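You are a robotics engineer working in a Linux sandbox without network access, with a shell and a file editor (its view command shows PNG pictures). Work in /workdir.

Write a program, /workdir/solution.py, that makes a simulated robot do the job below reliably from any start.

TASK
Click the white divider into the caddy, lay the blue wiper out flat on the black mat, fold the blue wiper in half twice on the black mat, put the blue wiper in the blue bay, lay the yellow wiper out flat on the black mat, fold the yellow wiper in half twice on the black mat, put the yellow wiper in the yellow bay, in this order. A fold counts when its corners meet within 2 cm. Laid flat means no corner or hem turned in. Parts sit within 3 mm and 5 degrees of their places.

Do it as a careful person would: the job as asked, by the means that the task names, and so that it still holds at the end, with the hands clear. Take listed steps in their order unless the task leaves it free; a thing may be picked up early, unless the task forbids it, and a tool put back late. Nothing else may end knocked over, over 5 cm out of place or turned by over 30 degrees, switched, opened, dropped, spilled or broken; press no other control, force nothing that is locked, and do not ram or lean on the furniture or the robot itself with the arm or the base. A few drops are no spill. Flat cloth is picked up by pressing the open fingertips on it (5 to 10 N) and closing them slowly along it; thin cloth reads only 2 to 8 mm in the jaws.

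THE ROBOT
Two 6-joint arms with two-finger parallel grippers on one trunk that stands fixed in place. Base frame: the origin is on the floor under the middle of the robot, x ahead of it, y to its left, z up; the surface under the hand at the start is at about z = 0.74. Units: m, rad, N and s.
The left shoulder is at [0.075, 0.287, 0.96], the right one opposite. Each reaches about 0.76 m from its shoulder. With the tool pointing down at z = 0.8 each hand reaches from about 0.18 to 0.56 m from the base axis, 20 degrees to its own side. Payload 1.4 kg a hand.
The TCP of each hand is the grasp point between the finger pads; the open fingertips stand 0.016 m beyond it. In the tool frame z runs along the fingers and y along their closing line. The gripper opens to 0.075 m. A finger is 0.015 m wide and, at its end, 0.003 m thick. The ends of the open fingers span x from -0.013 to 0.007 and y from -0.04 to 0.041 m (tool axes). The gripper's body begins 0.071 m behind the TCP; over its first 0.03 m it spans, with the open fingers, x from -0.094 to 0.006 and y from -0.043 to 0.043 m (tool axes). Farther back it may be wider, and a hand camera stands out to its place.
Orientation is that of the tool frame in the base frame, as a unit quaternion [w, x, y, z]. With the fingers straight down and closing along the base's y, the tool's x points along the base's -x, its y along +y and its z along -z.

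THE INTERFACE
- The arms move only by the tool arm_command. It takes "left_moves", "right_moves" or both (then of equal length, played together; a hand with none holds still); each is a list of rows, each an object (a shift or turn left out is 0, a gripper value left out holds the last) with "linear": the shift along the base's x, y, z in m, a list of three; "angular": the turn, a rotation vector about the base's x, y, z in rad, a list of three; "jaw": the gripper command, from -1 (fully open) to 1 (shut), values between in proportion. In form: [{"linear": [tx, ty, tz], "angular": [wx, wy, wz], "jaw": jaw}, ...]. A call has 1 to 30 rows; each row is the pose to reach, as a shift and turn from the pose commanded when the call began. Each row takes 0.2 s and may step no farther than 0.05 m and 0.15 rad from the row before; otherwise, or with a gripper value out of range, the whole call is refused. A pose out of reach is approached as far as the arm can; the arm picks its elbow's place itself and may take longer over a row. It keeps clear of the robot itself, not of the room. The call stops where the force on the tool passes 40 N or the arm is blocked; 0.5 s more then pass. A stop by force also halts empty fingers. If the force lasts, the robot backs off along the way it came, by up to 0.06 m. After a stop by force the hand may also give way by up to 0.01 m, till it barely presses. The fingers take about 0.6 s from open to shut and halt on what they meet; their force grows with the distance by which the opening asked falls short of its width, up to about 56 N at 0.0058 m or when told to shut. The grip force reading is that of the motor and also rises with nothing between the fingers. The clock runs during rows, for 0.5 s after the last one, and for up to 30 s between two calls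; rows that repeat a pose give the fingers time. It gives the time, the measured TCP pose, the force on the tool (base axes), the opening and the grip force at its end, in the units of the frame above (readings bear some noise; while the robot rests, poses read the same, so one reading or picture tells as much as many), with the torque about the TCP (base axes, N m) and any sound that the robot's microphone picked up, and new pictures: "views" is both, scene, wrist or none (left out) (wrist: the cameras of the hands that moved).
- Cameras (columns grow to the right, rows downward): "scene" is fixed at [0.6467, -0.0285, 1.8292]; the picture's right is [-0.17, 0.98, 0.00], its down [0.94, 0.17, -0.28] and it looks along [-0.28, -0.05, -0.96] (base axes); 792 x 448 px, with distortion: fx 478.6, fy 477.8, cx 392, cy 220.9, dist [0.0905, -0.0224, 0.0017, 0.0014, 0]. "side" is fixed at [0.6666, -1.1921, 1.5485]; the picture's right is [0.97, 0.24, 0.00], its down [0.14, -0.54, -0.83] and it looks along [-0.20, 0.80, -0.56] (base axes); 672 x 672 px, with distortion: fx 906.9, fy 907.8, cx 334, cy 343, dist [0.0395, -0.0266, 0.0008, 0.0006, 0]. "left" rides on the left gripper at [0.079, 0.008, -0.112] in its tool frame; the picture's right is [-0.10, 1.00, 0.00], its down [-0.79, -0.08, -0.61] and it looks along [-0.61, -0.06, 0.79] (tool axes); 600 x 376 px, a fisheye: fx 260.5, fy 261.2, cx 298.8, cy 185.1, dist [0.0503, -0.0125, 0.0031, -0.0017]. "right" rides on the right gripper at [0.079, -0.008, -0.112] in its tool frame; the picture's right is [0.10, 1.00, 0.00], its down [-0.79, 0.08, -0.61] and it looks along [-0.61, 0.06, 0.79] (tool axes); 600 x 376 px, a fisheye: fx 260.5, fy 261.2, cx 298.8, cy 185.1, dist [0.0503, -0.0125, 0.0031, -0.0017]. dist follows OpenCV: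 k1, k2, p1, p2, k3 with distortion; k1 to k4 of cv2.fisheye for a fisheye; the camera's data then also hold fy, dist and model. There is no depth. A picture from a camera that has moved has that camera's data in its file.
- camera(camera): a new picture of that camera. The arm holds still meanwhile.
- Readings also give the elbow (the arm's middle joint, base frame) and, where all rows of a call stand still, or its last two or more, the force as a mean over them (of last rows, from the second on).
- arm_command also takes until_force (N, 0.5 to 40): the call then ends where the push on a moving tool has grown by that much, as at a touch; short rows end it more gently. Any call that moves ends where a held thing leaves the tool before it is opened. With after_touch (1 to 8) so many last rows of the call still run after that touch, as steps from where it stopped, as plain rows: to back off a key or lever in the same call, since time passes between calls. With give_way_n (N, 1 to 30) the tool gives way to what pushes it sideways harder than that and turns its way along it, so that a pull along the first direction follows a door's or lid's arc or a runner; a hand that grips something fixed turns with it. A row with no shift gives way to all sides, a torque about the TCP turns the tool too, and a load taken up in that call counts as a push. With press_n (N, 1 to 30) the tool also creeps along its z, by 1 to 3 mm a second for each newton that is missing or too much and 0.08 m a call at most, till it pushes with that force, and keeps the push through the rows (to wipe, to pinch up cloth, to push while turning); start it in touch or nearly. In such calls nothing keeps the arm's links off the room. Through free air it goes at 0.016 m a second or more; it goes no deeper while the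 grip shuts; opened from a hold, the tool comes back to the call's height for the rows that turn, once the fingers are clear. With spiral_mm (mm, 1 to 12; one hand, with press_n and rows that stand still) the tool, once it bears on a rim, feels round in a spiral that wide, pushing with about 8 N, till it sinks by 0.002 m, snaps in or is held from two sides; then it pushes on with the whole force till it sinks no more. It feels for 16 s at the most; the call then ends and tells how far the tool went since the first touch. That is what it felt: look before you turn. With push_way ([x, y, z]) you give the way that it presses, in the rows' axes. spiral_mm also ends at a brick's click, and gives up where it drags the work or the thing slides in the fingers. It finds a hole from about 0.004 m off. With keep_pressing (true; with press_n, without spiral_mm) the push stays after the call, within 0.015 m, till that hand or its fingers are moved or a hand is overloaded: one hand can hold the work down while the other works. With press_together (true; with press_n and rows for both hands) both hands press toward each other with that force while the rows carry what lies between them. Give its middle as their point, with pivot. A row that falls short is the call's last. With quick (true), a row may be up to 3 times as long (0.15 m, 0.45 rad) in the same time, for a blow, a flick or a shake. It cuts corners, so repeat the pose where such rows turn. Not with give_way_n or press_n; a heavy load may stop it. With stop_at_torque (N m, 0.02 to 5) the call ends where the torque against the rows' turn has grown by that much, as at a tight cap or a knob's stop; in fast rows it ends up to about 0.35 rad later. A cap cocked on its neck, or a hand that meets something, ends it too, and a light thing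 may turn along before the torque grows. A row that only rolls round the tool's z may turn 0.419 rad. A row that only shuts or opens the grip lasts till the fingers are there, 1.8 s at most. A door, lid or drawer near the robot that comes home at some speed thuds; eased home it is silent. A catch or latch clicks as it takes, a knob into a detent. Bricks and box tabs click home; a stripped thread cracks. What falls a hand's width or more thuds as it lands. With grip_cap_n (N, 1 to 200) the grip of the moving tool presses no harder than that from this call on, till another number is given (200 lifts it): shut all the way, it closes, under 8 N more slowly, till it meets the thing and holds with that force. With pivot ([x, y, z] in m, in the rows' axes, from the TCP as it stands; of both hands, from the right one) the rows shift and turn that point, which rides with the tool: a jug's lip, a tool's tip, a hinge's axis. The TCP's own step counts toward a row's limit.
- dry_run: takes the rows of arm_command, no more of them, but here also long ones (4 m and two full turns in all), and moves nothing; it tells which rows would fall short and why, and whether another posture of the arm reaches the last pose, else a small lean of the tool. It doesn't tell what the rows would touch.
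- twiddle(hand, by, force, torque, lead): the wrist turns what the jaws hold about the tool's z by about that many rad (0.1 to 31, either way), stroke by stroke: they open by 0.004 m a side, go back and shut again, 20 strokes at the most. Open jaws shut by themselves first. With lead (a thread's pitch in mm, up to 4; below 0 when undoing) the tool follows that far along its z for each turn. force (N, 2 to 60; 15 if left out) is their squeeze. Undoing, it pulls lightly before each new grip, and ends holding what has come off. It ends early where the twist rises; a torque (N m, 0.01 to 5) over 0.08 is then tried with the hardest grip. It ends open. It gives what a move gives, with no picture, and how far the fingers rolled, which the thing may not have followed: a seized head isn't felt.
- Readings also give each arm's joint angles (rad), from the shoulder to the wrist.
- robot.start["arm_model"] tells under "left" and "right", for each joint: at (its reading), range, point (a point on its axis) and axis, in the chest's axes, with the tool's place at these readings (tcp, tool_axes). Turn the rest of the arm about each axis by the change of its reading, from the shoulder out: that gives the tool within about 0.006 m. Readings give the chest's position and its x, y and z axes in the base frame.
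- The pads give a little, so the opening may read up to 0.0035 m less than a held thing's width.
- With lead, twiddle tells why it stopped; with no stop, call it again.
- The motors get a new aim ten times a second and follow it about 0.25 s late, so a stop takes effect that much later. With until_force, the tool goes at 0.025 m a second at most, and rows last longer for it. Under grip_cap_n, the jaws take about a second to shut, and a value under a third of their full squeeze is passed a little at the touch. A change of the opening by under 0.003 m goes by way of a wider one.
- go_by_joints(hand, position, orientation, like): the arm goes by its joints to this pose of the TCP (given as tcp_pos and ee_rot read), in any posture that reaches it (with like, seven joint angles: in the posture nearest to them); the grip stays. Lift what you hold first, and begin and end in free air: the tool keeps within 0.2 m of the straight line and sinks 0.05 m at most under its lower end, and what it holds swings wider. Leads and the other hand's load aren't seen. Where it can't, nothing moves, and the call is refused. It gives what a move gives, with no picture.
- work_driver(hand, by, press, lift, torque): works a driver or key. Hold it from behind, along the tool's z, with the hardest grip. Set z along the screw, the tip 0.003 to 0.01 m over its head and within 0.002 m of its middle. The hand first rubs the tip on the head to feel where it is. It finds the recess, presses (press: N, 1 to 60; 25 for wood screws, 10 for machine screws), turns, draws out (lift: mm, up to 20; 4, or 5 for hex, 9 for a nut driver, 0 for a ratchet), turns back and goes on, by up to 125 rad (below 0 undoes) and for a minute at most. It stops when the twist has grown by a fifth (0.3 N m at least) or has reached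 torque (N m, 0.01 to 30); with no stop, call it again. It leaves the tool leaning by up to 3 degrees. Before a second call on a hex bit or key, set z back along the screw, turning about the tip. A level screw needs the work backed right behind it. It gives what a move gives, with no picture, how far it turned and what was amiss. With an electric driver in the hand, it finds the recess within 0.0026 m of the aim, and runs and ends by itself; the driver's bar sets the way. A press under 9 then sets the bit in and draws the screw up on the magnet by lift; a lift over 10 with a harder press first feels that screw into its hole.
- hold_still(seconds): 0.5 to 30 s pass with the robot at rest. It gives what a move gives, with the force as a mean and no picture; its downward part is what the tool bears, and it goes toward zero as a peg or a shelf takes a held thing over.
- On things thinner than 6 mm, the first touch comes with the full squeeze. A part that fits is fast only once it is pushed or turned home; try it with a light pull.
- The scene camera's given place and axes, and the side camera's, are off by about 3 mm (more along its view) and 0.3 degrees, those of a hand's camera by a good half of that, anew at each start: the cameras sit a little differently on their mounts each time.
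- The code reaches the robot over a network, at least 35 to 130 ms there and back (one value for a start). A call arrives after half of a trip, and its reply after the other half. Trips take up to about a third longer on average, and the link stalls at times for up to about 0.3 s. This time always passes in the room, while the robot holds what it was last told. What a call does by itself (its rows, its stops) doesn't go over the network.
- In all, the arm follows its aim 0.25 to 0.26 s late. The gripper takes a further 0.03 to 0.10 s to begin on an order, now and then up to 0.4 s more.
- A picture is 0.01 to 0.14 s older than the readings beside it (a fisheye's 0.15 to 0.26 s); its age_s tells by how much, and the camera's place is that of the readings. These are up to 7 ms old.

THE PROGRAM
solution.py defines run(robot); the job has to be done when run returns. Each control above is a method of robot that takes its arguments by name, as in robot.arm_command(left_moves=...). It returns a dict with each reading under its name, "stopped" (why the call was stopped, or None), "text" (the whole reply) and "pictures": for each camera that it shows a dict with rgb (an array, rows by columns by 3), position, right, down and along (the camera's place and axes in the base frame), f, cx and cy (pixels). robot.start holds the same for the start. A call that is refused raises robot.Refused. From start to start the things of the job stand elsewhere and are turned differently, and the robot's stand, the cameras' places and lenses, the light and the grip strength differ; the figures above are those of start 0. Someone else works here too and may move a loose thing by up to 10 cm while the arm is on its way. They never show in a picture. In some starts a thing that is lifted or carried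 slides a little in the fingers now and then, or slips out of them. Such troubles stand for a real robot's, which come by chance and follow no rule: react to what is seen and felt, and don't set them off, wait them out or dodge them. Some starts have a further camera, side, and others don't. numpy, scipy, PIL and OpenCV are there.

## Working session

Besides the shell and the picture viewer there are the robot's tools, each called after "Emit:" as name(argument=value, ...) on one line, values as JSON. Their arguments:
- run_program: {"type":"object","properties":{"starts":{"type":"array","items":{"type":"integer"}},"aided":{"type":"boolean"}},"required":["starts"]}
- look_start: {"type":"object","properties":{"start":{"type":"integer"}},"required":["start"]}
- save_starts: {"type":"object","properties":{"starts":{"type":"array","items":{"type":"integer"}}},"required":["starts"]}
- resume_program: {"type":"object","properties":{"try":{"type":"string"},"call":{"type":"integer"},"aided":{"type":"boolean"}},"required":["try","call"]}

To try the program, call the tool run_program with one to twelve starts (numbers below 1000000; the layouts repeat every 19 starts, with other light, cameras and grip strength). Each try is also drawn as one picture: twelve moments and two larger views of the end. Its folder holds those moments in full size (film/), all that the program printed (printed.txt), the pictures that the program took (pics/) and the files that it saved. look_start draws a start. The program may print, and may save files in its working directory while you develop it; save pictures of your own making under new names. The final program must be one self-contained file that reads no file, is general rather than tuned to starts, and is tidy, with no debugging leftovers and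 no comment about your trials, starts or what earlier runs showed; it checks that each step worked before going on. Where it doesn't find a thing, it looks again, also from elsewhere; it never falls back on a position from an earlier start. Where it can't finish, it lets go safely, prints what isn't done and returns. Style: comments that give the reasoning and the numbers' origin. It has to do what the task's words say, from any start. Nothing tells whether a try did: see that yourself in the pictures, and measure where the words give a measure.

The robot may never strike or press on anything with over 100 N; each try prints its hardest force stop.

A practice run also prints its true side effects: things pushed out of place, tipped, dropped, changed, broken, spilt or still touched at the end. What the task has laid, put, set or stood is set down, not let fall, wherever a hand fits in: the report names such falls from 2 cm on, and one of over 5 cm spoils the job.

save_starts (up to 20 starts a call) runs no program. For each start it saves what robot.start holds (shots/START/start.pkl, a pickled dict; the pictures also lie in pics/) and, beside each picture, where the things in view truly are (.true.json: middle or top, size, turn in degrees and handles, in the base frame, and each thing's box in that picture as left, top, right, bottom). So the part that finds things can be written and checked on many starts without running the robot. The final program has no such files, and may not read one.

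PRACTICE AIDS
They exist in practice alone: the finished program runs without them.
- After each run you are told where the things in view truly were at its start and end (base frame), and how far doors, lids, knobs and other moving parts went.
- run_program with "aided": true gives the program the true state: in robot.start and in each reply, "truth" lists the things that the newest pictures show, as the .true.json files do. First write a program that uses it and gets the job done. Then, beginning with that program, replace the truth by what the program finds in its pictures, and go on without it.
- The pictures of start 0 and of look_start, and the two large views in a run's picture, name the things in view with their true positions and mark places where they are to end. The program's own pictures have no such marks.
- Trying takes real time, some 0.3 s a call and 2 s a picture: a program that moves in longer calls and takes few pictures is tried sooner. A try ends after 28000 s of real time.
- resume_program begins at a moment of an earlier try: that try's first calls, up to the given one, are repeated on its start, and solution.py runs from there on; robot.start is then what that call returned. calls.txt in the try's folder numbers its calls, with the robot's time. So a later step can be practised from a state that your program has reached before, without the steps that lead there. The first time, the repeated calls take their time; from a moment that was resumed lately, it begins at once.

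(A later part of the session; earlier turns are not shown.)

Emit:
run_program(starts=[264,265,266,267,268,269,270,271,272,273,274,275])

```text
start 264: the program ran to its end; ended at 685 s after 211 calls; force stops 0; side effects: none; picture: runs/298_start264/film.png
truly, at the start (base frame, m): white divider middle [0.452, -0.275, 0.771], turned -2.0 degrees; blue wiper middle [0.337, 0.274, 0.761], its own corners [[0.282, 0.363, 0.744], [0.301, 0.276, 0.741], [0.338, 0.164, 0.741], [0.394, 0.344, 0.741]], 28% lying open; black mat top [0.47, -0.04, 0.743], turned -90.0 degrees; blue bay top [0.356, -0.41, 0.744], turned -90.0 degrees; yellow wiper middle [0.576, 0.238, 0.759], its own corners [[0.556, 0.306, 0.741], [0.645, 0.237, 0.741], [0.648, 0.158, 0.747], [0.471, 0.238, 0.743]], 32% lying open; yellow bay top [0.544, -0.41, 0.744], turned -90.0 degrees; wiper caddy middle [0.45, -0.41, 0.758], turned -90.0 degrees
truly, at the end (base frame, m): white divider middle [0.45, -0.41, 0.775], turned -90.0 degrees; blue wiper middle [0.365, -0.421, 0.748], its own corners [[0.431, -0.351, 0.751], [0.432, -0.353, 0.745], [0.43, -0.352, 0.754], [0.427, -0.348, 0.755]], 27% lying open; black mat top [0.47, -0.04, 0.743], turned -90.0 degrees; blue bay top [0.356, -0.41, 0.744], turned -90.0 degrees; yellow wiper middle [0.562, -0.426, 0.748], its own corners [[0.634, -0.368, 0.76], [0.633, -0.367, 0.749], [0.634, -0.363, 0.752], [0.629, -0.364, 0.759]], 26% lying open; yellow bay top [0.544, -0.41, 0.744], turned -90.0 degrees; wiper caddy middle [0.45, -0.41, 0.758], turned -90.0 degrees

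start 265: the program ran to its end; ended at 963 s after 308 calls; force stops 0; side effects: none; picture: runs/298_start265/film.png
truly, at the start (base frame, m): white divider middle [0.493, -0.229, 0.771], turned 6.0 degrees; blue wiper middle [0.366, 0.348, 0.76], its own corners [[0.303, 0.423, 0.741], [0.339, 0.343, 0.741], [0.39, 0.238, 0.741], [0.406, 0.426, 0.742]], 29% lying open; black mat top [0.52, 0.01, 0.743], turned -90.0 degrees; blue bay top [0.406, -0.36, 0.744], turned -90.0 degrees; yellow wiper middle [0.626, 0.246, 0.76], its own corners [[0.622, 0.319, 0.741], [0.69, 0.246, 0.743], [0.684, 0.135, 0.746], [0.54, 0.278, 0.741]], 32% lying open; yellow bay top [0.594, -0.36, 0.744], turned -90.0 degrees; wiper caddy middle [0.5, -0.36, 0.758], turned -90.0 degrees
truly, at the end (base frame, m): white divider middle [0.5, -0.36, 0.775], turned -90.0 degrees; blue wiper middle [0.411, -0.367, 0.749], its own corners [[0.47, -0.291, 0.751], [0.47, -0.294, 0.747], [0.469, -0.3, 0.762], [0.47, -0.297, 0.751]], 25% lying open; black mat top [0.52, 0.01, 0.743], turned -90.0 degrees; blue bay top [0.406, -0.36, 0.744], turned -90.0 degrees; yellow wiper middle [0.502, -0.015, 0.745], its own corners [[0.359, -0.151, 0.747], [0.368, 0.131, 0.744], [0.649, 0.112, 0.747], [0.643, -0.151, 0.754]], 96% lying open; yellow bay top [0.594, -0.36, 0.744], turned -90.0 degrees; wiper caddy middle [0.5, -0.36, 0.758], turned -90.0 degrees
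EXC

start 266: the program ran to its end; ended at 802 s after 251 calls; force stops 0; side effects: none; picture: runs/298_start266/film.png
truly, at the start (base frame, m): white divider middle [0.473, -0.329, 0.771], turned -3.0 degrees; blue wiper middle [0.311, 0.233, 0.759], its own corners [[0.251, 0.325, 0.741], [0.273, 0.221, 0.741], [0.31, 0.146, 0.741], [0.39, 0.306, 0.743]], 31% lying open; black mat top [0.47, -0.09, 0.743], turned -90.0 degrees; blue bay top [0.356, -0.46, 0.744], turned -90.0 degrees; yellow wiper middle [0.608, 0.206, 0.757], its own corners [[0.574, 0.253, 0.741], [0.655, 0.202, 0.741], [0.692, 0.13, 0.741], [0.486, 0.208, 0.741]], 33% lying open; yellow bay top [0.544, -0.46, 0.744], turned -90.0 degrees; wiper caddy middle [0.45, -0.46, 0.758], turned -90.0 degrees
truly, at the end (base frame, m): white divider middle [0.45, -0.46, 0.775], turned -90.0 degrees; blue wiper middle [0.358, -0.468, 0.749], its own corners [[0.425, -0.404, 0.762], [0.415, -0.398, 0.761], [0.413, -0.393, 0.759], [0.407, -0.395, 0.754]], 26% lying open; black mat top [0.47, -0.09, 0.743], turned -90.0 degrees; blue bay top [0.356, -0.46, 0.744], turned -90.0 degrees; yellow wiper middle [0.553, -0.468, 0.748], its own corners [[0.626, -0.411, 0.763], [0.624, -0.408, 0.745], [0.625, -0.405, 0.749], [0.618, -0.408, 0.76]], 26% lying open; yellow bay top [0.544, -0.46, 0.744], turned -90.0 degrees; wiper caddy middle [0.45, -0.46, 0.758], turned -90.0 degrees; folded blue t-shirt middle [0.452, 0.801, 0.769], turned -89.0 degrees; folded blue t-shirt middle [0.46, 0.792, 0.749], turned -91.0 degrees

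start 267: the program ran to its end; ended at 536 s after 163 calls; force stops 0; side effects: none; picture: runs/298_start267/film.png
truly, at the start (base frame, m): white divider middle [0.438, -0.227, 0.771], turned 1.0 degrees; blue wiper middle [0.395, 0.321, 0.76], its own corners [[0.341, 0.409, 0.741], [0.361, 0.308, 0.741], [0.394, 0.225, 0.741], [0.461, 0.392, 0.743]], 31% lying open; black mat top [0.52, 0.01, 0.743], turned -90.0 degrees; blue bay top [0.406, -0.36, 0.744], turned -90.0 degrees; yellow wiper middle [0.654, 0.312, 0.756], its own corners [[0.636, 0.361, 0.741], [0.703, 0.306, 0.741], [0.707, 0.198, 0.75], [0.52, 0.35, 0.741]], 36% lying open; yellow bay top [0.594, -0.36, 0.744], turned -90.0 degrees; wiper caddy middle [0.5, -0.36, 0.758], turned -90.0 degrees
truly, at the end (base frame, m): white divider middle [0.5, -0.36, 0.775], turned -90.0 degrees; blue wiper middle [0.404, -0.362, 0.748], its own corners [[0.473, -0.295, 0.75], [0.468, -0.295, 0.749], [0.458, -0.282, 0.75], [0.457, -0.283, 0.748]], 26% lying open; black mat top [0.52, 0.01, 0.743], turned -90.0 degrees; blue bay top [0.406, -0.36, 0.744], turned -90.0 degrees; yellow wiper middle [0.61, -0.361, 0.75], its own corners [[0.684, -0.301, 0.756], [0.679, -0.301, 0.755], [0.682, -0.306, 0.757], [0.684, -0.311, 0.752]], 25% lying open; yellow bay top [0.594, -0.36, 0.744], turned -90.0 degrees

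start 268: the program ran to its end; ended at 752 s after 228 calls; force stops 0; side effects: none; picture: runs/298_start268/film.png
truly, at the start (base frame, m): white divider middle [0.424, -0.333, 0.771], turned 2.0 degrees; blue wiper middle [0.321, 0.248, 0.762], its own corners [[0.276, 0.338, 0.741], [0.282, 0.236, 0.741], [0.331, 0.142, 0.741], [0.39, 0.315, 0.743]], 30% lying open; black mat top [0.47, -0.09, 0.743], turned -90.0 degrees; blue bay top [0.356, -0.46, 0.744], turned -90.0 degrees; yellow wiper middle [0.576, 0.195, 0.758], its own corners [[0.566, 0.26, 0.741], [0.625, 0.181, 0.741], [0.621, 0.081, 0.744], [0.458, 0.233, 0.741]], 33% lying open; yellow bay top [0.544, -0.46, 0.744], turned -90.0 degrees; wiper caddy middle [0.45, -0.46, 0.758], turned -90.0 degrees
truly, at the end (base frame, m): white divider middle [0.45, -0.46, 0.775], turned -90.0 degrees; blue wiper middle [0.36, -0.468, 0.748], its own corners [[0.424, -0.396, 0.751], [0.421, -0.397, 0.745], [0.423, -0.397, 0.757], [0.418, -0.396, 0.757]], 26% lying open; black mat top [0.47, -0.09, 0.743], turned -90.0 degrees; blue bay top [0.356, -0.46, 0.744], turned -90.0 degrees; yellow wiper middle [0.554, -0.47, 0.748], its own corners [[0.629, -0.41, 0.747], [0.617, -0.414, 0.756], [0.628, -0.411, 0.759], [0.629, -0.414, 0.745]], 26% lying open; yellow bay top [0.544, -0.46, 0.744], turned -90.0 degrees; wiper caddy middle [0.45, -0.46, 0.758], turned -90.0 degrees; folded blue t-shirt middle [0.46, 0.792, 0.749], turned -91.0 degrees

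start 269: the program ran to its end; ended at 644 s after 197 calls; force stops 0; side effects: none; picture: runs/298_start269/film.png
truly, at the start (base frame, m): white divider middle [0.37, -0.37, 0.771], turned 0.0 degrees; blue wiper middle [0.247, 0.204, 0.76], its own corners [[0.194, 0.272, 0.741], [0.202, 0.175, 0.741], [0.285, 0.087, 0.741], [0.32, 0.271, 0.743]], 30% lying open; black mat top [0.42, -0.14, 0.743], turned -90.0 degrees; blue bay top [0.306, -0.51, 0.744], turned -90.0 degrees; yellow wiper middle [0.544, 0.17, 0.757], its own corners [[0.505, 0.233, 0.741], [0.6, 0.185, 0.741], [0.614, 0.068, 0.748], [0.411, 0.177, 0.741]], 36% lying open; yellow bay top [0.494, -0.51, 0.744], turned -90.0 degrees; wiper caddy middle [0.4, -0.51, 0.758], turned -90.0 degrees
truly, at the end (base frame, m): white divider middle [0.4, -0.51, 0.775], turned -90.0 degrees; blue wiper middle [0.303, -0.521, 0.749], its own corners [[0.368, -0.453, 0.745], [0.37, -0.45, 0.751], [0.369, -0.451, 0.75], [0.356, -0.449, 0.747]], 25% lying open; black mat top [0.42, -0.14, 0.743], turned -90.0 degrees; blue bay top [0.306, -0.51, 0.744], turned -90.0 degrees; yellow wiper middle [0.502, -0.521, 0.748], its own corners [[0.57, -0.451, 0.747], [0.565, -0.451, 0.752], [0.569, -0.453, 0.753], [0.571, -0.456, 0.745]], 26% lying open; yellow bay top [0.494, -0.51, 0.744], turned -90.0 degrees; wiper caddy middle [0.4, -0.51, 0.758], turned -90.0 degrees; folded blue t-shirt middle [0.402, 0.751, 0.769], turned -89.0 degrees; folded blue t-shirt middle [0.41, 0.742, 0.749], turned -91.0 degrees

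start 270: the program ran to its end; ended at 585 s after 188 calls; force stops 0; side effects: none; picture: runs/298_start270/film.png
truly, at the start (base frame, m): white divider middle [0.428, -0.382, 0.771], turned -3.0 degrees; blue wiper middle [0.319, 0.212, 0.76], its own corners [[0.259, 0.302, 0.741], [0.279, 0.21, 0.741], [0.308, 0.121, 0.741], [0.396, 0.278, 0.743]], 29% lying open; black mat top [0.47, -0.14, 0.743], turned -90.0 degrees; blue bay top [0.356, -0.51, 0.744], turned -90.0 degrees; yellow wiper middle [0.588, 0.162, 0.758], its own corners [[0.612, 0.222, 0.743], [0.636, 0.136, 0.741], [0.6, 0.046, 0.745], [0.488, 0.24, 0.741]], 32% lying open; yellow bay top [0.544, -0.51, 0.744], turned -90.0 degrees; wiper caddy middle [0.45, -0.51, 0.758], turned -90.0 degrees
truly, at the end (base frame, m): white divider middle [0.45, -0.51, 0.775], turned -90.0 degrees; blue wiper middle [0.362, -0.513, 0.748], its own corners [[0.423, -0.445, 0.765], [0.422, -0.444, 0.763], [0.421, -0.44, 0.755], [0.42, -0.451, 0.755]], 26% lying open; black mat top [0.47, -0.14, 0.743], turned -90.0 degrees; blue bay top [0.356, -0.51, 0.744], turned -90.0 degrees; yellow wiper middle [0.561, -0.519, 0.748], its own corners [[0.634, -0.457, 0.748], [0.632, -0.455, 0.749], [0.633, -0.46, 0.756], [0.633, -0.464, 0.746]], 26% lying open; yellow bay top [0.544, -0.51, 0.744], turned -90.0 degrees; wiper caddy middle [0.45, -0.51, 0.758], turned -90.0 degrees; folded blue t-shirt middle [0.452, 0.751, 0.769], turned -89.0 degrees; folded blue t-shirt middle [0.46, 0.742, 0.749], turned -91.0 degrees

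start 271: the program ran to its end; ended at 903 s after 287 calls; force stops 0; side effects: none; picture: runs/298_start271/film.png
truly, at the start (base frame, m): white divider middle [0.347, -0.28, 0.771], turned 1.0 degrees; blue wiper middle [0.259, 0.297, 0.759], its own corners [[0.196, 0.389, 0.741], [0.236, 0.291, 0.741], [0.297, 0.195, 0.741], [0.31, 0.388, 0.743]], 31% lying open; black mat top [0.42, -0.04, 0.743], turned -90.0 degrees; blue bay top [0.306, -0.41, 0.744], turned -90.0 degrees; yellow wiper middle [0.544, 0.201, 0.758], its own corners [[0.528, 0.255, 0.746], [0.593, 0.209, 0.741], [0.62, 0.108, 0.745], [0.427, 0.216, 0.741]], 33% lying open; yellow bay top [0.494, -0.41, 0.744], turned -90.0 degrees; wiper caddy middle [0.4, -0.41, 0.758], turned -90.0 degrees
truly, at the end (base frame, m): white divider middle [0.4, -0.41, 0.775], turned -90.0 degrees; blue wiper middle [0.31, -0.408, 0.748], its own corners [[0.367, -0.334, 0.752], [0.376, -0.341, 0.753], [0.378, -0.339, 0.754], [0.367, -0.335, 0.745]], 27% lying open; black mat top [0.42, -0.04, 0.743], turned -90.0 degrees; blue bay top [0.306, -0.41, 0.744], turned -90.0 degrees; yellow wiper middle [0.429, 0.044, 0.747], its own corners [[0.488, 0.119, 0.75], [0.5, 0.103, 0.75], [0.502, 0.101, 0.754], [0.487, 0.118, 0.744]], 28% lying open; yellow bay top [0.494, -0.41, 0.744], turned -90.0 degrees; wiper caddy middle [0.4, -0.41, 0.758], turned -90.0 degrees; folded blue t-shirt middle [0.402, 0.851, 0.769], turned -89.0 degrees; folded blue t-shirt middle [0.41, 0.842, 0.749], turned -91.0 degrees
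EXC

start 272: the program ran to its end; ended at 800 s after 261 calls; force stops 0; side effects: none; picture: runs/298_start272/film.png
truly, at the start (base frame, m): white divider middle [0.374, -0.18, 0.771], turned 0.0 degrees; blue wiper middle [0.258, 0.406, 0.758], its own corners [[0.194, 0.498, 0.741], [0.236, 0.398, 0.741], [0.264, 0.302, 0.741], [0.332, 0.482, 0.743]], 32% lying open; black mat top [0.42, 0.06, 0.743], turned -90.0 degrees; blue bay top [0.306, -0.31, 0.744], turned -90.0 degrees; yellow wiper middle [0.522, 0.423, 0.757], its own corners [[0.493, 0.494, 0.741], [0.582, 0.436, 0.741], [0.597, 0.344, 0.741], [0.404, 0.427, 0.741]], 34% lying open; yellow bay top [0.494, -0.31, 0.744], turned -90.0 degrees; wiper caddy middle [0.4, -0.31, 0.758], turned -90.0 degrees
truly, at the end (base frame, m): white divider middle [0.4, -0.31, 0.775], turned -90.0 degrees; blue wiper middle [0.303, -0.32, 0.75], its own corners [[0.364, -0.256, 0.751], [0.365, -0.256, 0.75], [0.362, -0.252, 0.77], [0.356, -0.263, 0.762]], 25% lying open; black mat top [0.42, 0.06, 0.743], turned -90.0 degrees; blue bay top [0.306, -0.31, 0.744], turned -90.0 degrees; yellow wiper middle [0.497, -0.317, 0.748], its own corners [[0.56, -0.244, 0.748], [0.562, -0.248, 0.756], [0.565, -0.251, 0.759], [0.56, -0.249, 0.745]], 27% lying open; yellow bay top [0.494, -0.31, 0.744], turned -90.0 degrees; wiper caddy middle [0.4, -0.31, 0.758], turned -90.0 degrees

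start 273: the program ran to its end; ended at 635 s after 194 calls; force stops 0; side effects: none; picture: runs/298_start273/film.png
truly, at the start (base frame, m): white divider middle [0.396, -0.275, 0.771], turned 0.0 degrees; blue wiper middle [0.325, 0.29, 0.763], its own corners [[0.246, 0.356, 0.741], [0.298, 0.286, 0.741], [0.316, 0.213, 0.741], [0.419, 0.348, 0.744]], 26% lying open; black mat top [0.47, -0.04, 0.743], turned -90.0 degrees; blue bay top [0.356, -0.41, 0.744], turned -90.0 degrees; yellow wiper middle [0.635, 0.287, 0.757], its own corners [[0.626, 0.358, 0.741], [0.681, 0.268, 0.741], [0.664, 0.173, 0.745], [0.512, 0.341, 0.741]], 35% lying open; yellow bay top [0.544, -0.41, 0.744], turned -90.0 degrees; wiper caddy middle [0.45, -0.41, 0.758], turned -90.0 degrees
truly, at the end (base frame, m): white divider middle [0.45, -0.41, 0.775], turned -90.0 degrees; blue wiper middle [0.362, -0.419, 0.748], its own corners [[0.424, -0.348, 0.759], [0.421, -0.345, 0.759], [0.424, -0.347, 0.75], [0.426, -0.348, 0.749]], 26% lying open; black mat top [0.47, -0.04, 0.743], turned -90.0 degrees; blue bay top [0.356, -0.41, 0.744], turned -90.0 degrees; yellow wiper middle [0.553, -0.417, 0.749], its own corners [[0.621, -0.352, 0.746], [0.621, -0.347, 0.748], [0.621, -0.349, 0.755], [0.62, -0.357, 0.745]], 26% lying open; yellow bay top [0.544, -0.41, 0.744], turned -90.0 degrees; wiper caddy middle [0.45, -0.41, 0.758], turned -90.0 degrees

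start 274: the program ran to its end; ended at 626 s after 201 calls; force stops 0; side effects: none; picture: runs/298_start274/film.png
truly, at the start (base frame, m): white divider middle [0.345, -0.264, 0.771], turned 7.0 degrees; blue wiper middle [0.308, 0.305, 0.761], its own corners [[0.249, 0.395, 0.741], [0.286, 0.303, 0.741], [0.305, 0.217, 0.741], [0.375, 0.382, 0.743]], 28% lying open; black mat top [0.47, -0.04, 0.743], turned -90.0 degrees; blue bay top [0.356, -0.41, 0.744], turned -90.0 degrees; yellow wiper middle [0.604, 0.276, 0.757], its own corners [[0.594, 0.358, 0.741], [0.662, 0.286, 0.741], [0.656, 0.169, 0.743], [0.496, 0.314, 0.741]], 33% lying open; yellow bay top [0.544, -0.41, 0.744], turned -90.0 degrees
truly, at the end (base frame, m): white divider middle [0.45, -0.41, 0.775], turned -90.0 degrees; blue wiper middle [0.352, -0.409, 0.749], its own corners [[0.421, -0.35, 0.755], [0.414, -0.34, 0.758], [0.407, -0.332, 0.745], [0.391, -0.331, 0.755]], 26% lying open; black mat top [0.47, -0.04, 0.743], turned -90.0 degrees; blue bay top [0.356, -0.41, 0.744], turned -90.0 degrees; yellow wiper middle [0.559, -0.425, 0.748], its own corners [[0.629, -0.359, 0.748], [0.629, -0.36, 0.749], [0.63, -0.363, 0.75], [0.628, -0.364, 0.746]], 26% lying open; yellow bay top [0.544, -0.41, 0.744], turned -90.0 degrees; wiper caddy middle [0.45, -0.41, 0.758], turned -90.0 degrees

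start 275: the program ran to its end; ended at 623 s after 197 calls; force stops 0; side effects: none; picture: runs/298_start275/film.png
truly, at the start (base frame, m): white divider middle [0.377, -0.279, 0.771], turned -4.0 degrees; blue wiper middle [0.295, 0.271, 0.76], its own corners [[0.241, 0.359, 0.741], [0.261, 0.258, 0.741], [0.294, 0.175, 0.741], [0.361, 0.342, 0.743]], 31% lying open; black mat top [0.42, -0.04, 0.743], turned -90.0 degrees; blue bay top [0.306, -0.41, 0.744], turned -90.0 degrees; yellow wiper middle [0.573, 0.25, 0.757], its own corners [[0.564, 0.323, 0.741], [0.629, 0.239, 0.741], [0.614, 0.137, 0.744], [0.459, 0.299, 0.741]], 35% lying open; yellow bay top [0.494, -0.41, 0.744], turned -90.0 degrees; wiper caddy middle [0.4, -0.41, 0.758], turned -90.0 degrees
truly, at the end (base frame, m): white divider middle [0.4, -0.41, 0.775], turned -90.0 degrees; blue wiper middle [0.311, -0.414, 0.748], its own corners [[0.37, -0.346, 0.768], [0.366, -0.344, 0.767], [0.372, -0.347, 0.761], [0.369, -0.355, 0.755]], 26% lying open; black mat top [0.42, -0.04, 0.743], turned -90.0 degrees; blue bay top [0.306, -0.41, 0.744], turned -90.0 degrees; yellow wiper middle [0.503, -0.414, 0.748], its own corners [[0.564, -0.342, 0.746], [0.564, -0.344, 0.755], [0.567, -0.346, 0.757], [0.565, -0.344, 0.745]], 26% lying open; yellow bay top [0.494, -0.41, 0.744], turned -90.0 degrees; wiper caddy middle [0.4, -0.41, 0.758], turned -90.0 degrees; folded blue t-shirt middle [0.402, 0.851, 0.769], turned -89.0 degrees; folded blue t-shirt middle [0.41, 0.842, 0.749], turned -91.0 degrees
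```

```bash
cd /workdir; python3 an.py notes 298 | cut -c1-700; grep -h "TEST strip\|TEST shift\|TEST stage\|TEST hold\|starting over" runs/298_start{266,267,274,271,265,272}/log.txt; python3 an.py show 298 266b,267b,274b,272b,271y,265y,265b 'flat|fold2|stow' 230
```

```text
10:36:22
264 done 5 sees [7, 9] 
265 done 3 sees [10, 25] 
266 done 5 sees [12, 8] Divider: it has slid in fingers; Laying blue : it has been moved; Laying blue : it is not in fingers
267 done 5 sees [6, 4] 
268 done 5 sees [7, 10] Laying blue : it is not in fingers
269 done 5 sees [6, 6] Laying blue : it has been moved
270 done 5 sees [7, 6] Laying blue : it is not in fingers; Laying yellow : a hand could not go on; Laying yellow : it has been moved
271 done 3 sees [19, 9] Laying blue : it is not in fingers; Folding blue : corners of first fold do not meet; Laying blue : it has been moved; Laying yellow : it has been moved; Folding yellow : its corners do not meet
272 done 5 sees [16, 4] Laying blue : it is not in fingers; Folding blue : its corners do not meet
273 done 5 sees [9, 5] Laying yellow : it is not in fingers
274 done 5 sees [9, 5] Laying yellow : it is not in fingers x2
275 done 5 sees [9, 5] 
Divider: it has slid in the fingers; starting over.
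TEST strip 0.49 [144. 286. 142. 291.] [11. 16. 26. 13.]
TEST shift [-8. 13.  0.]
TEST stage -10 [0.     0.     0.0025]
TEST hold [ 0.086  25.3033  6.2811]
TEST strip 0.5 [146. 285. 144. 290.] [10. 15. 15. 15.]
TEST shift [-8.  8.  0.]
TEST stage 17 [0.     0.     0.0025]
TEST hold [-0.1608 25.0656  4.3448]
TEST strip 0.5 [144. 287. 145. 291.] [10. 16. 16. 15.]
TEST shift [-2. 10.  0.]
TEST stage -3 [0.     0.     0.0025]
TEST hold [-1.7164 28.1072 10.1792]
TEST strip 0.5 [145. 288. 143. 289.] [10. 17. 15. 17.]
TEST shift [-6. 10.  0.]
TEST stage 24 [-0.0343  0.      0.0025]
TEST hold [-3.279  28.6409 11.0051]
TEST strip 0.5 [144. 290. 146. 291.] [11. 15. 26. 20.]
TEST shift [-6. 18.  0.]
TEST stage -14 [0.     0.     0.0025]
TEST hold [-1.5112 28.369  11.3216]
TEST strip 0.49 [143. 287. 146. 287.] [13. 18. 17. 17.]
TEST shift [-6.  9.  0.]
TEST stage 18 [0.     0.     0.0025]
TEST hold [ 0.4338 27.3802  8.0682]
TEST strip 0.5 [148. 300. 139. 293.] [11. 15. 46. 22.]
Folding the blue wiper: the corners of the first fold do not meet; starting over.
TEST strip 0.5 [148. 290. 145. 293.] [11. 17. 18. 17.]
TEST shift [-6. 14.  0.]
TEST stage -22 [0.     0.     0.0025]
TEST hold [ 1.0219 25.8228  7.0663]
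TEST strip 0.48 [147. 283. 140. 289.] [10. 19. 18. 15.]
TEST shift [-7.  9.  0.]
Folding the yellow wiper: its corners do not meet; starting over.
TEST strip 0.5 [143. 283. 145. 291.] [13. 18. 20. 17.]
TEST shift [-7. 13.  0.]
TEST stage -3 [0.     0.     0.0025]
TEST hold [-0.2696 26.734  11.4503]
TEST strip 0.4 [151. 249. 144. 289.] [ 9. 20. 18. 15.]
TEST shift [-7. 11.  0.]
Folding the blue wiper: its corners do not meet; starting over.
TEST strip 0.39 [156. 248. 141. 285.] [ 8. 20. 19. 15.]
TEST shift [-9.  8.  0.]
TEST stage -23 [0.     0.0023 0.0025]
TEST hold [ 0.6576 28.1908  9.7401]
TEST strip 0.39 [151. 250. 142. 289.] [ 8. 20. 15. 15.]
TEST shift [-4. 10.  0.]
TEST stage 12 [0.     0.     0.0025]
TEST hold [ 1.3636 25.7987  6.1518]
10:36:22
```

View /workdir/tmp/a.png

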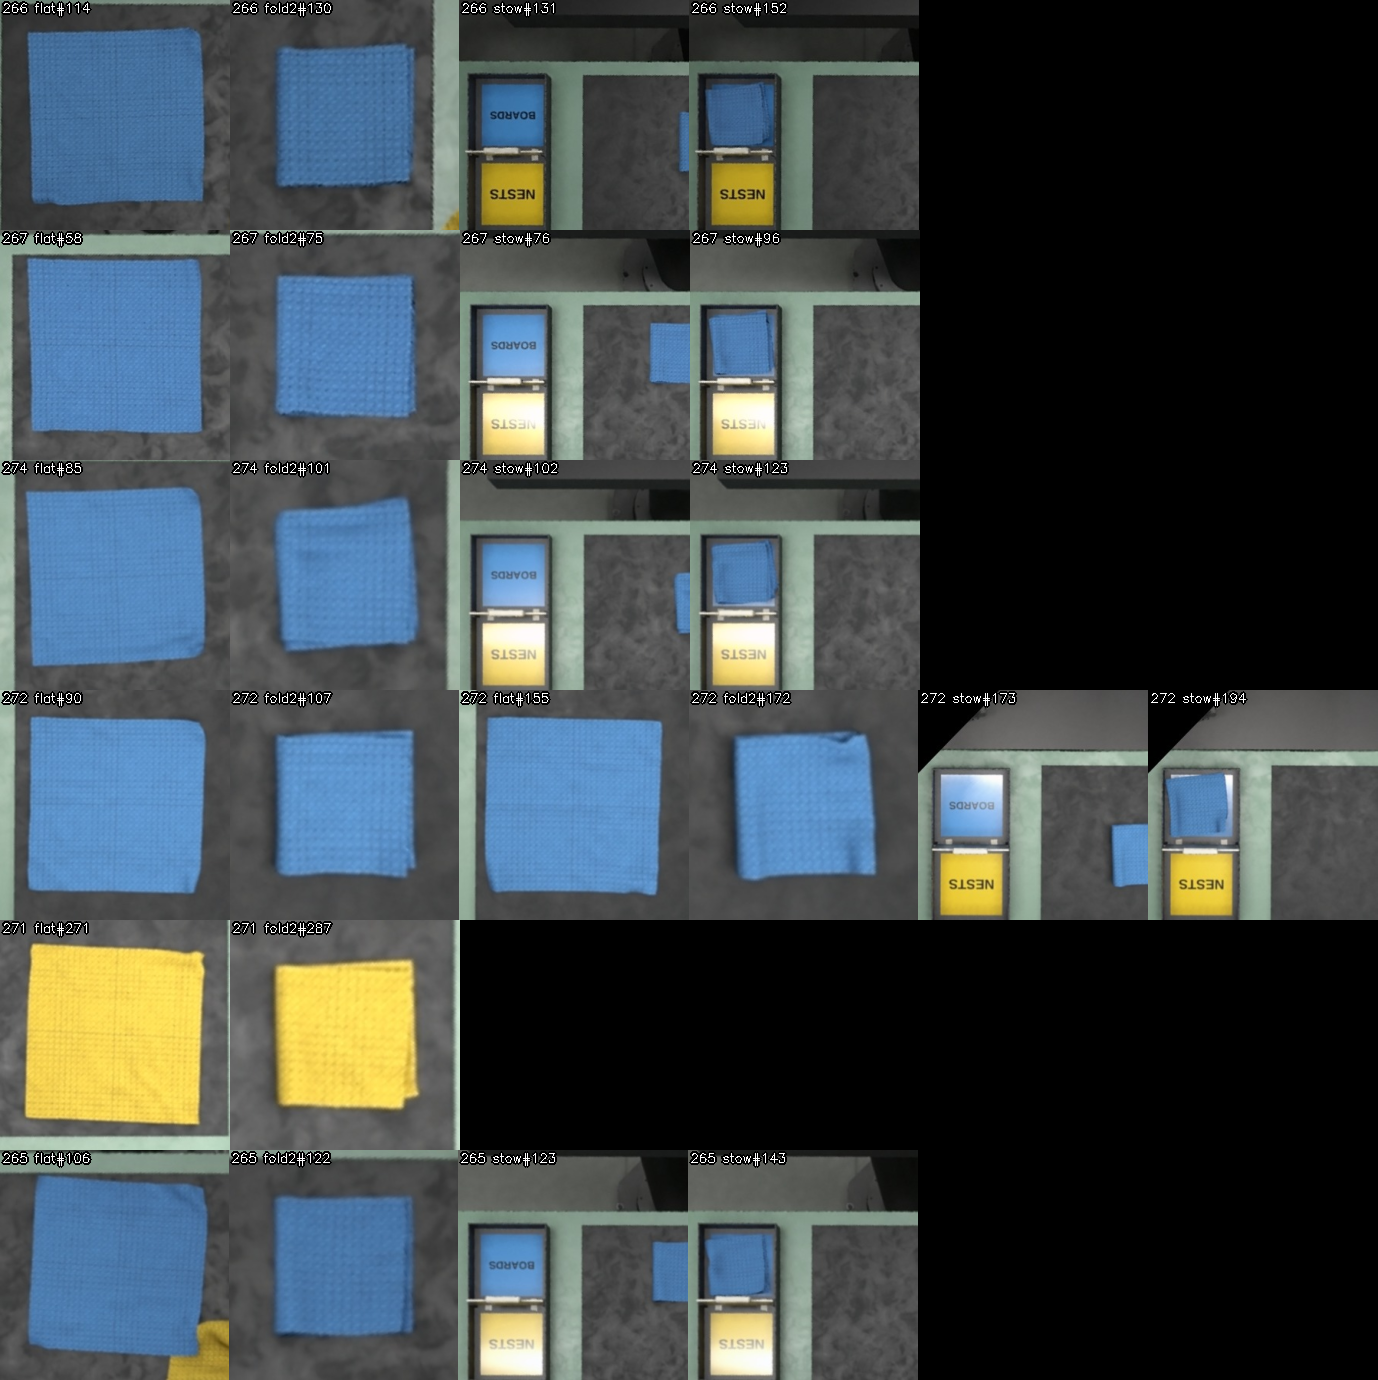

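```bash
cd /workdir; for s in 274 266 265 271 272 267; do echo == $s; grep "TEST quad\|TEST iron\|TEST smooth\|TEST hang\|TEST swivel\|TEST tow\|TEST fetch\|stays bent\|TEST strip" runs/298_start$s/log.txt | sed 's/TEST //; s/\.0\b//g; s/\. / /g; s/\.\]/]/g' | awk '/^quad/{printf "\n%s", $0; next}{printf "  => %s", $0}'; echo; done | cut -c1-170
```

```text
== 274

quad 0.273 [198 172 120 264] [30 47 15 15] 70 32 -13 [ 77  67 103 112]  => tow left -32 10 [ 0.435 -0.16 ] 33
quad 0.416 [176 309 149 330] [18 97 17 12] 78 27 -6 [ 27  39  16 -32]  => hang [(-90, 10), (90, 10)]
quad 0.895 [278 282 285 246] [22 20 28 14] 15 1 -18 [14 -0 10  1]  => smooth [3, 0] [[-33, 15], [-46, -29]]
quad 0.904 [278 288 285 249] [21 24 22 15] 23 -3 -12 [12 -3  7  0]  => hang [(-90, 22), (90, 10)]
quad 0.982 [275 277 282 287] [15 21 28 14] 6 1 3 [ 7 10 10  2]  => smooth [3, 0] [[-39, 3], [-43, 0]]
quad 1.017 [285 285 284 287] [15 24 28 13] 4 1 -1 [ 3 12 11  2]  => swivel 100
quad 1.015 [289 285 286 284] [15 13 26 29] 3 8 0 [ 2  2 12 11]  => smooth [3, 0] [[-19, 21], [-57, 13]]
quad 1.016 [287 284 285 288] [15 15 26 32] 3 1 2 [ 1  2 12 13]  => iron 3 13
quad 1.011 [288 283 282 285] [13 13 24 28] 5 2 0 [ 0  4 12 12]  => strip 0.5 [144 290 146 291] [11 15 26 20]
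quad 0.319 [148 176 240  96] [65 15 28 16] 63 18 9 [162 110  15 165]  => tow left 17 28 [ 0.495 -0.18 ] -57
quad 0.316 [174 162 179 169] [59 15 26 17] 76 20 13 [265  82 141 127]  => tow left 21 28 [ 0.495 -0.18 ] -60
quad 0.611 [258 260 281 270] [23 58 15 16] 112 25 87 [ 39 -58  63 235]  => hang [(-90, 10), (0, 10)]
quad 0.997 [286 283 278 276] [17 16 14 17] 8 0 9 [10  4  4  8]  => smooth [2, 1] [[39, -10], [39, -17]]
quad 1.015 [289 284 288 283] [17 18 15 17] 5 0 5 [9 3 3 4]  => strip 0.49 [143 287 146 287] [13 18 17 17]
== 266

quad 0.313 [150 226  89 306] [34 43 45 55] 154 43 -1 [191 108 -33 -24]  => tow left -119 10 [ 0.435 -0.185] 33
quad 0.311 [160 194 147 164] [13 84 17 13] 75 35 -35 [ 87 585  64  16]  => hang [(-90, 30), (90, 10)]
quad 0.597 [282 247  40 359] [15 11 19 15] 331 -13 35 [-77  46  14 -16]  => hang [(-90, 20), (90, 30)]
quad 0.597 [282 247  45 367] [15 12 18 15] 320 -12 34 [-75  48  15 -50]  => hang [(-90, 20), (90, 30)]
quad 0.67 [276 200 212 212] [15 10 12 13] 26 7 -6 [17 22 44 49]  => swivel 82
quad 0.741 [214 278  80 320] [15 17 13 22] 124 -22 8 [25 10 18 73]  => hang [(0, 20), (90, 10)]
quad 0.742 [223 266 249 231] [15 15 15 16] 25 -7 4 [ 5  2 27 -5]  => hang [(0, 20), (90, 10)]
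quad 0.962 [269 262 272 280] [15 16 15 26] 18 -3 7 [ 4  8  4 10]  => smooth [3, 0] [[-50, 6], [-40, -5]]
quad 1.003 [279 277 286 282] [15 19 13 24] 8 3 8 [ 3  6  5 11]  => smooth [2, 1] [[54, -9], [44, -22]]
quad 1.001 [274 282 286 282] [13 18 15 24] 9 0 11 [2 8 4 9]  => smooth [3, 1] [[-12, 12], [0, 0]]
quad 0.975 [275 278 287 282] [11 18 15 24] 6 1 -4 [-1  9  1 10]  => smooth [2, 0] [[0, 0], [-12, -12]]
quad 1.001 [278 281 289 284] [15 20 15 26] 6 1 5 [2 7 2 9]  => strip 0.49 [144 286 142 291] [11 16 26 13]
quad 0.319 [ 51 183 185 176] [87 15 21 13] 55 22 -12 [ 403  -32 2552  254]  => tow left -64 10 [ 0.375 -0.15 ] 78
quad 0.622 [301 231 204 240] [18 15 48 28] 81 29 31 [ 23  -4 242 -12]  => hang [(-90, 10), (90, 10)]
quad 0.678 [274 289 267 302] [22 19 79 18] 67 2 -23 [ 5 -4 10 19]  => swivel 71
quad 0.694 [297  42 374 267] [20 20 36 77] 126 -36 15 [ 19   3 -38 -54]  => hang [(-90, 26), (90, 10)]
quad 0.993 [281 281 281 280] [13 28 11 16] 4 3 7 [ 6 13  4  4]  => smooth [3, 0] [[-33, 19], [-47, 9]]
quad 1.012 [283 282 285 288] [14 30 13 17] 3 1 7 [ 3 13  5  3]  => iron 1 13
quad 1.006 [284 284 284 287] [15 20 10 17] 2 1 1 [4 7 5 4]  => smooth [2, 1] [[86, -39], [81, -46]]
quad 1.016 [287 289 284 285] [14 22 13 16] 2 -1 3 [3 8 4 3]  => strip 0.5 [146 285 144 290] [10 15 15 15]
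== 265

quad 0.286 [181 150 953 782] [51 38 35 62] 203 53 9 [-133  -52 -267  699]  => tow left -90 10 [ 0.48 -0.15] 13
quad 0.51 [233 290 269 262] [36 17 15 20] 104 -12 -72 [-23  24 235  -5]  => tow right -47 10 [ 0.51 -0.18] 5
quad 0.523 [238 291 279 272] [32 15 16 20] 103 -9 -70 [-17  22 196   2]  => tow left -14 16 [0.6  0.12] 6
quad 0.715 [254 279 280 273] [53 15 50 13] 81 -2 -76 [-3 25 35 23]  => hang [(-90, 10), (0, 28)]
quad 0.915 [275 286 348  63] [13 30 15 45] 133 19 42 [ 10  16  14 128]  => hang [(0, 10), (0, 14)]
quad 0.96 [283 252 272 274] [15 36 15 44] 12 4 22 [ 8 19  3 23]  => smooth [3, 0] [[-39, 28], [-46, 12]]
quad 0.988 [284 276 279 280] [17 40 20 57] 9 0 28 [ 2 19  7 28]  => hang [(-90, 10), (0, 10)]
quad 0.976 [283 279 283 270] [16 41 15 58] 12 8 25 [ 4 18  9 24]  => smooth [2, 1] [[66, -34], [32, -47]]
quad 0.993 [284 283 283 276] [16 22 15 17] 8 -3 11 [ 5 14  6  8]  => iron 1 14
quad 0.998 [285 273 283 278] [15 17 15 18] 12 -3 5 [ 4  8  7 12]  => strip 0.5 [143 283 145 291] [13 18 20 17]
quad 0.296 [142 221  30 214] [22 18 17 24] 54 -2 9 [264 198 926 -19]  => tow left -88 10 [ 0.42 -0.12] 97
quad 0.389 [232  81 220 154] [28 44 13 13] 43 8 42 [836  16 215 153]  => hang [(-90, 38), (90, 26)]
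quad 0.767 [274 251 279 243] [ 17 116  13  16] 54 -4 47 [ 25  20  30 -11]  => hang [(-90, 10), (90, 10)]
quad 0.873 [258 226 271 276] [17 39 13 17] 14 0 23 [ 8  8 12 11]  => smooth [2, 1] [[41, 33], [56, -32]]
quad 0.929 [265 255 283 283] [17 36 15 17] 18 2 24 [7 8 3 7]  => hang [(-90, 10), (90, 10)]
quad 0.943 [270 252 278 286] [15 20 15 18] 23 0 13 [10 -3  5 11]  => smooth [2, 1] [[39, 14], [48, -25]]
quad 0.965 [281 268 280 287] [17 18 16 18] 22 -2 -3 [ 8 -6  6  8]  => smooth [3, 0] [[-11, -1], [-11, 0]]
quad 0.97 [281 263 282 288] [15 17 16 18] 22 -2 -1 [ 9 -8  8  9]  => smooth [2, 1] [[35, 19], [43, -8]]
quad 0.969 [282 266 282 287] [17 17 15 16] 22 -1 -2 [ 9 -7  5  8]  => smooth [3, 0] [[-41, -1], [-41, 2]]
quad 0.969 [283 263 282 288] [17 15 15 16] 22 -2 -2 [  8 -10   9   8]  => smooth [2, 1] [[32, 13], [38, -14]]
quad 0.97 [283 267 281 288] [17 15 15 15] 22 -1 -2 [ 9 -8  6  8]  => smooth [3, 0] [[-41, -1], [-40, 2]]
quad 0.968 [283 264 282 286] [16 15 15 17] 21 -1 -2 [ 8 -9  9  9]  => smooth [2, 1] [[29, 10], [34, -17]]
quad 0.97 [283 267 282 287] [15 17 15 18] 22 -2 -2 [ 8 -8  5  8]  => smooth [3, 0] [[-40, -0], [-40, 2]]
quad 0.971 [283 264 282 289] [19 17 17 19] 22 -2 -2 [ 8 -9  9  9]  => smooth [2, 1] [[30, 12], [37, -14]]
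quad 0.971 [283 268 282 287] [15 16 16 17] 23 -2 -3 [ 8 -8  5  8]  => smooth [3, 0] [[-40, -1], [-41, 1]]
quad 0.971 [284 262 283 288] [17 16 15 17] 23 -2 -2 [ 9 -9  8  8]  => smooth [2, 1] [[28, 14], [37, -14]]
quad 0.97 [283 266 282 287] [17 15 15 17] 23 0 -2 [ 9 -8  5  8]  => smooth [3, 0] [[-37, -1], [-37, 1]]
quad 0.972 [284 263 281 289] [18 16 16 18] 23 -1 -2 [  9 -10   8   9]  => smooth [2, 1] [[33, 13], [34, -15]]
quad 0.968 [283 265 282 287] [15 15 17 17] 22 -1 -1 [ 9 -8  6  8]  => smooth [3, 0] [[-41, -1], [-41, 2]]
quad 0.969 [284 263 282 288] [17 15 17 17] 23 -2 -2 [  8 -10   8   9]  => smooth [2, 1] [[30, 11], [37, -17]]
quad 0.969 [284 265 281 289] [17 15 15 15] 23 -1 -2 [ 8 -9  6  8]  => smooth [3, 0] [[-41, -1], [-40, 2]]
quad 0.969 [283 263 283 287] [18 15 17 18] 22 -2 -2 [  8 -10   8   9]  => smooth [2, 1] [[29, 11], [36, -16]]
quad 0.968 [283 264 281 288] [18 17 15 18] 22 -1 -2 [ 9 -8  6  8]  => smooth [3, 0] [[-39, -1], [-38, 2]]
quad 0.968 [284 262 283 286] [17 15 15 17] 23 -1 -1 [  8 -10   8   9]  => smooth [2, 1] [[30, 11], [34, -17]]
quad 0.968 [284 264 282 288] [17 17 15 18] 23 -2 -1 [ 8 -9  6  8]  => smooth [3, 0] [[-41, -1], [-40, 2]]
== 271

quad 0.304 [242 147 567 483] [17 22 63 15] 118 -54 13 [ 53 116 140 410]  => tow left -82 10 [ 0.465 -0.19 ] 16
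quad 0.387 [148 300 183 367] [13 55 15 15] 82 30 -6 [ 23  25  30 -22]  => hang [(-90, 10), (90, 10)]
quad 0.385 [160 293 142 335] [26 71 26 14] 72 28 -8 [145  29  43  11]  => hang [(-90, 10), (90, 10)]
quad 0.995 [280 280 276 282] [17 15 18 13] 6 -1 -12 [4 7 8 3]  => smooth [3, 0] [[-42, -7], [-41, -15]]
quad 1.01 [285 281 282 285] [15 15 20 16] 5 1 -9 [3 6 9 2]  => swivel 100
quad 1.008 [287 284 281 282] [13 15 17 20] 5 11 5 [2 2 8 8]  => smooth [3, 0] [[-16, 35], [-67, 22]]
quad 1.004 [286 283 282 282] [14 16 15 22] 5 2 10 [3 1 6 7]  => strip 0.5 [148 300 139 293] [11 15 46 22]
quad 0.391 [144 232 529 266] [20 15 18 20] 137 8 10 [  73  160   41 -381]  => hang [(-90, 10), (90, 10)]
quad 0.391 [144 232 553 290] [20 15 18 20] 137 7 5 [  71  154   46 -410]  => hang [(-90, 10), (90, 10)]
quad 0.523 [142 290 166 289] [16 13 22 13] 19 -4 -19 [ 54 234 121  97]  => hang [(-90, 10), (90, 10)]
quad 1.01 [289 287 268 284] [17 17 21 19] 9 -4 -9 [ 5  4 11  5]  => smooth [3, 0] [[-55, -19], [-29, -26]]
quad 1.02 [288 286 282 290] [19 19 24 17] 4 2 -8 [ 4  4 11  5]  => swivel 100
quad 1.008 [289 285 287 277] [17 17 20 23] 3 11 3 [ 5  4  8 10]  => smooth [3, 0] [[-14, 36], [-65, 18]]
quad 1.006 [288 286 289 265] [15 17 17 20] 15 1 12 [ 3  3  3 12]  => smooth [2, 1] [[9, -6], [15, -5]]
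quad 1.01 [287 284 289 276] [15 17 18 22] 6 1 7 [3 4 3 9]  => smooth [3, 0] [[-27, 11], [-33, -3]]
quad 1.011 [289 286 289 274] [17 17 18 22] 11 2 11 [ 3  3  5 14]  => iron 3 14
quad 1.019 [289 289 287 284] [17 16 16 22] 3 3 4 [3 6 3 8]  => smooth [2, 1] [[44, 20], [26, 19]]
quad 1.02 [289 290 289 282] [14 17 15 22] 4 0 5 [2 4 4 7]  => strip 0.5 [148 290 145 293] [11 17 18 17]
quad 0.323 [ 96 193 190 150] [65 15 32 16] 19 22 -8 [149 137 499 234]  => tow left 27 28 [ 0.495 -0.15 ] -64
quad 0.361 [199 209 192 212] [13 30 22 19] 59 27 39 [167 110 125  94]  => hang [(-90, 26), (90, 16)]
quad 0.361 [199 205 190 211] [13 30 22 19] 59 26 39 [169 110 227  97]  => hang [(-90, 24), (90, 16)]
quad 0.548 [307 235 238 306] [17 17 22 18] 129 -40 -61 [ 424  -32 -187   20]  => hang [(0, 10), (90, 10)]
quad 0.98 [276 281 280 280] [22 15 15 15] 5 -2 -11 [13  6  6  7]  => smooth [2, 1] [[39, 25], [45, 15]]
quad 1.003 [283 288 285 281] [22 15 16 16] 2 -3 -6 [10  3  4  7]  => swivel -100
quad 0.904 [291 244 289 281] [16 16 17 20] 35 -9 20 [  7  -2 -15   9]  => hang [(-90, 10), (90, 10)]
quad 0.993 [287 284 265 283] [18 18 15 15] 10 1 6 [4 4 8 8]  => smooth [2, 1] [[47, -13], [37, -18]]
quad 1.006 [288 286 279 285] [18 17 13 16] 4 -3 4 [5 4 3 4]  => strip 0.48 [147 283 140 289] [10 19 18 15]
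== 272

quad 0.308 [268 280 231 149] [21 43 92 38] 76 -15 -51 [-51 209 213 -31]  => tow left -22 10 [ 0.465 -0.095] 38
quad 0.306 [153  99 151 142] [50 69 20 28] 86 34 1 [252 140 160 219]  => tow left -16 10 [ 0.465 -0.095] 35
quad 0.37 [174 298 166 300] [ 40  75 189  14] 83 32 -25 [184 100  27  -5]  => hang [(-90, 10), (90, 10)]
quad 0.981 [278 287 284 279] [33 24 15 15] 5 0 -13 [11 16  6  1]  => smooth [3, 0] [[-37, 0], [-43, -10]]
quad 0.999 [283 288 287 283] [34 18 18 13] 4 -2 -12 [11 12  7  1]  => swivel 100
quad 0.995 [284 282 285 284] [13 20 18 22] 4 7 12 [ 0  6 10 10]  => smooth [3, 0] [[-23, 24], [-56, 17]]
quad 1.001 [285 279 284 289] [13 18 20 26] 4 0 11 [ 1  4 10 12]  => smooth [3, 1] [[0, 0], [7, -7]]
quad 1.014 [287 282 285 289] [13 18 17 26] 3 0 2 [ 1  4  9 12]  => iron 3 12
quad 1.012 [289 284 283 287] [13 20 19 22] 4 2 1 [ 0  8  9 10]  => smooth [3, 0] [[-33, 43], [-43, 39]]
quad 1.01 [287 282 285 288] [15 18 17 26] 4 -2 1 [ 1  5  9 12]  => strip 0.4 [151 249 144 289] [ 9 20 18 15]
quad 0.491 [196 272 184 279] [ 15  20  44 135] 78 23 71 [217 181  23   8]  => hang [(-90, 10), (0, 14)]
quad 0.951 [286 266 262 276] [17 15 18 30] 14 2 14 [13 13 -5 11]  => smooth [3, 0] [[-46, 1], [-39, -13]]
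quad 1.004 [288 275 282 285] [17 22 17 30] 8 1 9 [10 11  1 12]  => iron 3 12
quad 0.999 [287 264 279 281] [17 13 17 18] 18 2 5 [11 14  0  6]  => smooth [3, 0] [[-39, 42], [-42, 33]]
quad 1.015 [289 277 284 288] [15 22 16 17] 7 -1 6 [ 4 11  2  5]  => strip 0.39 [156 248 141 285] [ 8 20 19 15]
quad 0.351 [200 179 226 119] [65 17 19 34] 75 35 18 [190  83 183 240]  => tow left -56 10 [ 0.405 -0.095] -74
quad 0.698 [275 259 283 280] [12 75 17 16] 88 18 77 [10  9 28 10]  => hang [(-90, 10), (90, 10)]
quad 0.959 [268 280 278 270] [16 17 15 16] 6 2 9 [4 8 4 7]  => smooth [2, 1] [[45, -15], [44, -25]]
quad 1.002 [281 287 284 280] [15 17 15 18] 3 1 4 [7 5 3 5]  => strip 0.39 [151 250 142 289] [ 8 20 15 15]
== 267

quad 0.306 [ 39 242 216 318] [27 51 20 58] 140 13 -33 [-211  124   45  118]  => tow left -111 10 [ 0.485 -0.135] 26
quad 0.416 [176 315 148 340] [ 14 117  44  56] 78 23 28 [68 37 15 -3]  => hang [(-90, 36), (90, 10)]
quad 0.978 [281 286 277 278] [15 15 15 13] 4 -1 -16 [2 6 7 3]  => smooth [3, 0] [[-41, -5], [-41, -17]]
quad 0.994 [284 283 281 285] [15 15 15 14] 2 -1 -10 [3 4 6 2]  => swivel 100
quad 0.983 [283 284 286 280] [13 15 15 17] 5 6 9 [1 0 4 6]  => smooth [3, 0] [[-25, 24], [-53, 12]]
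quad 0.992 [284 283 286 286] [14 15 16 18] 3 0 8 [2 0 4 5]  => strip 0.5 [144 287 145 291] [10 16 16 15]
quad 0.348 [181  60 193 125] [67 15 16 16] 100 19 -19 [303 359 110 239]  => tow left 10 38 [ 0.485 -0.165] -64
quad 0.575 [249 246 286 287] [38 32 15 16] 123 14 81 [ 30 -89  95 313]  => hang [(-90, 10), (0, 10)]
quad 0.978 [281 280 272 281] [14 17 13 16] 7 1 15 [1 4 3 9]  => smooth [2, 1] [[44, -15], [41, -25]]
quad 1.001 [285 286 283 283] [15 15 15 16] 3 -1 8 [2 2 3 5]  => strip 0.5 [145 288 143 289] [10 17 15 17]
```

```bash
cd /workdir; python3 an.py show 298 274b,265y 'see|iron' 190
```

```text
10:36:32
```

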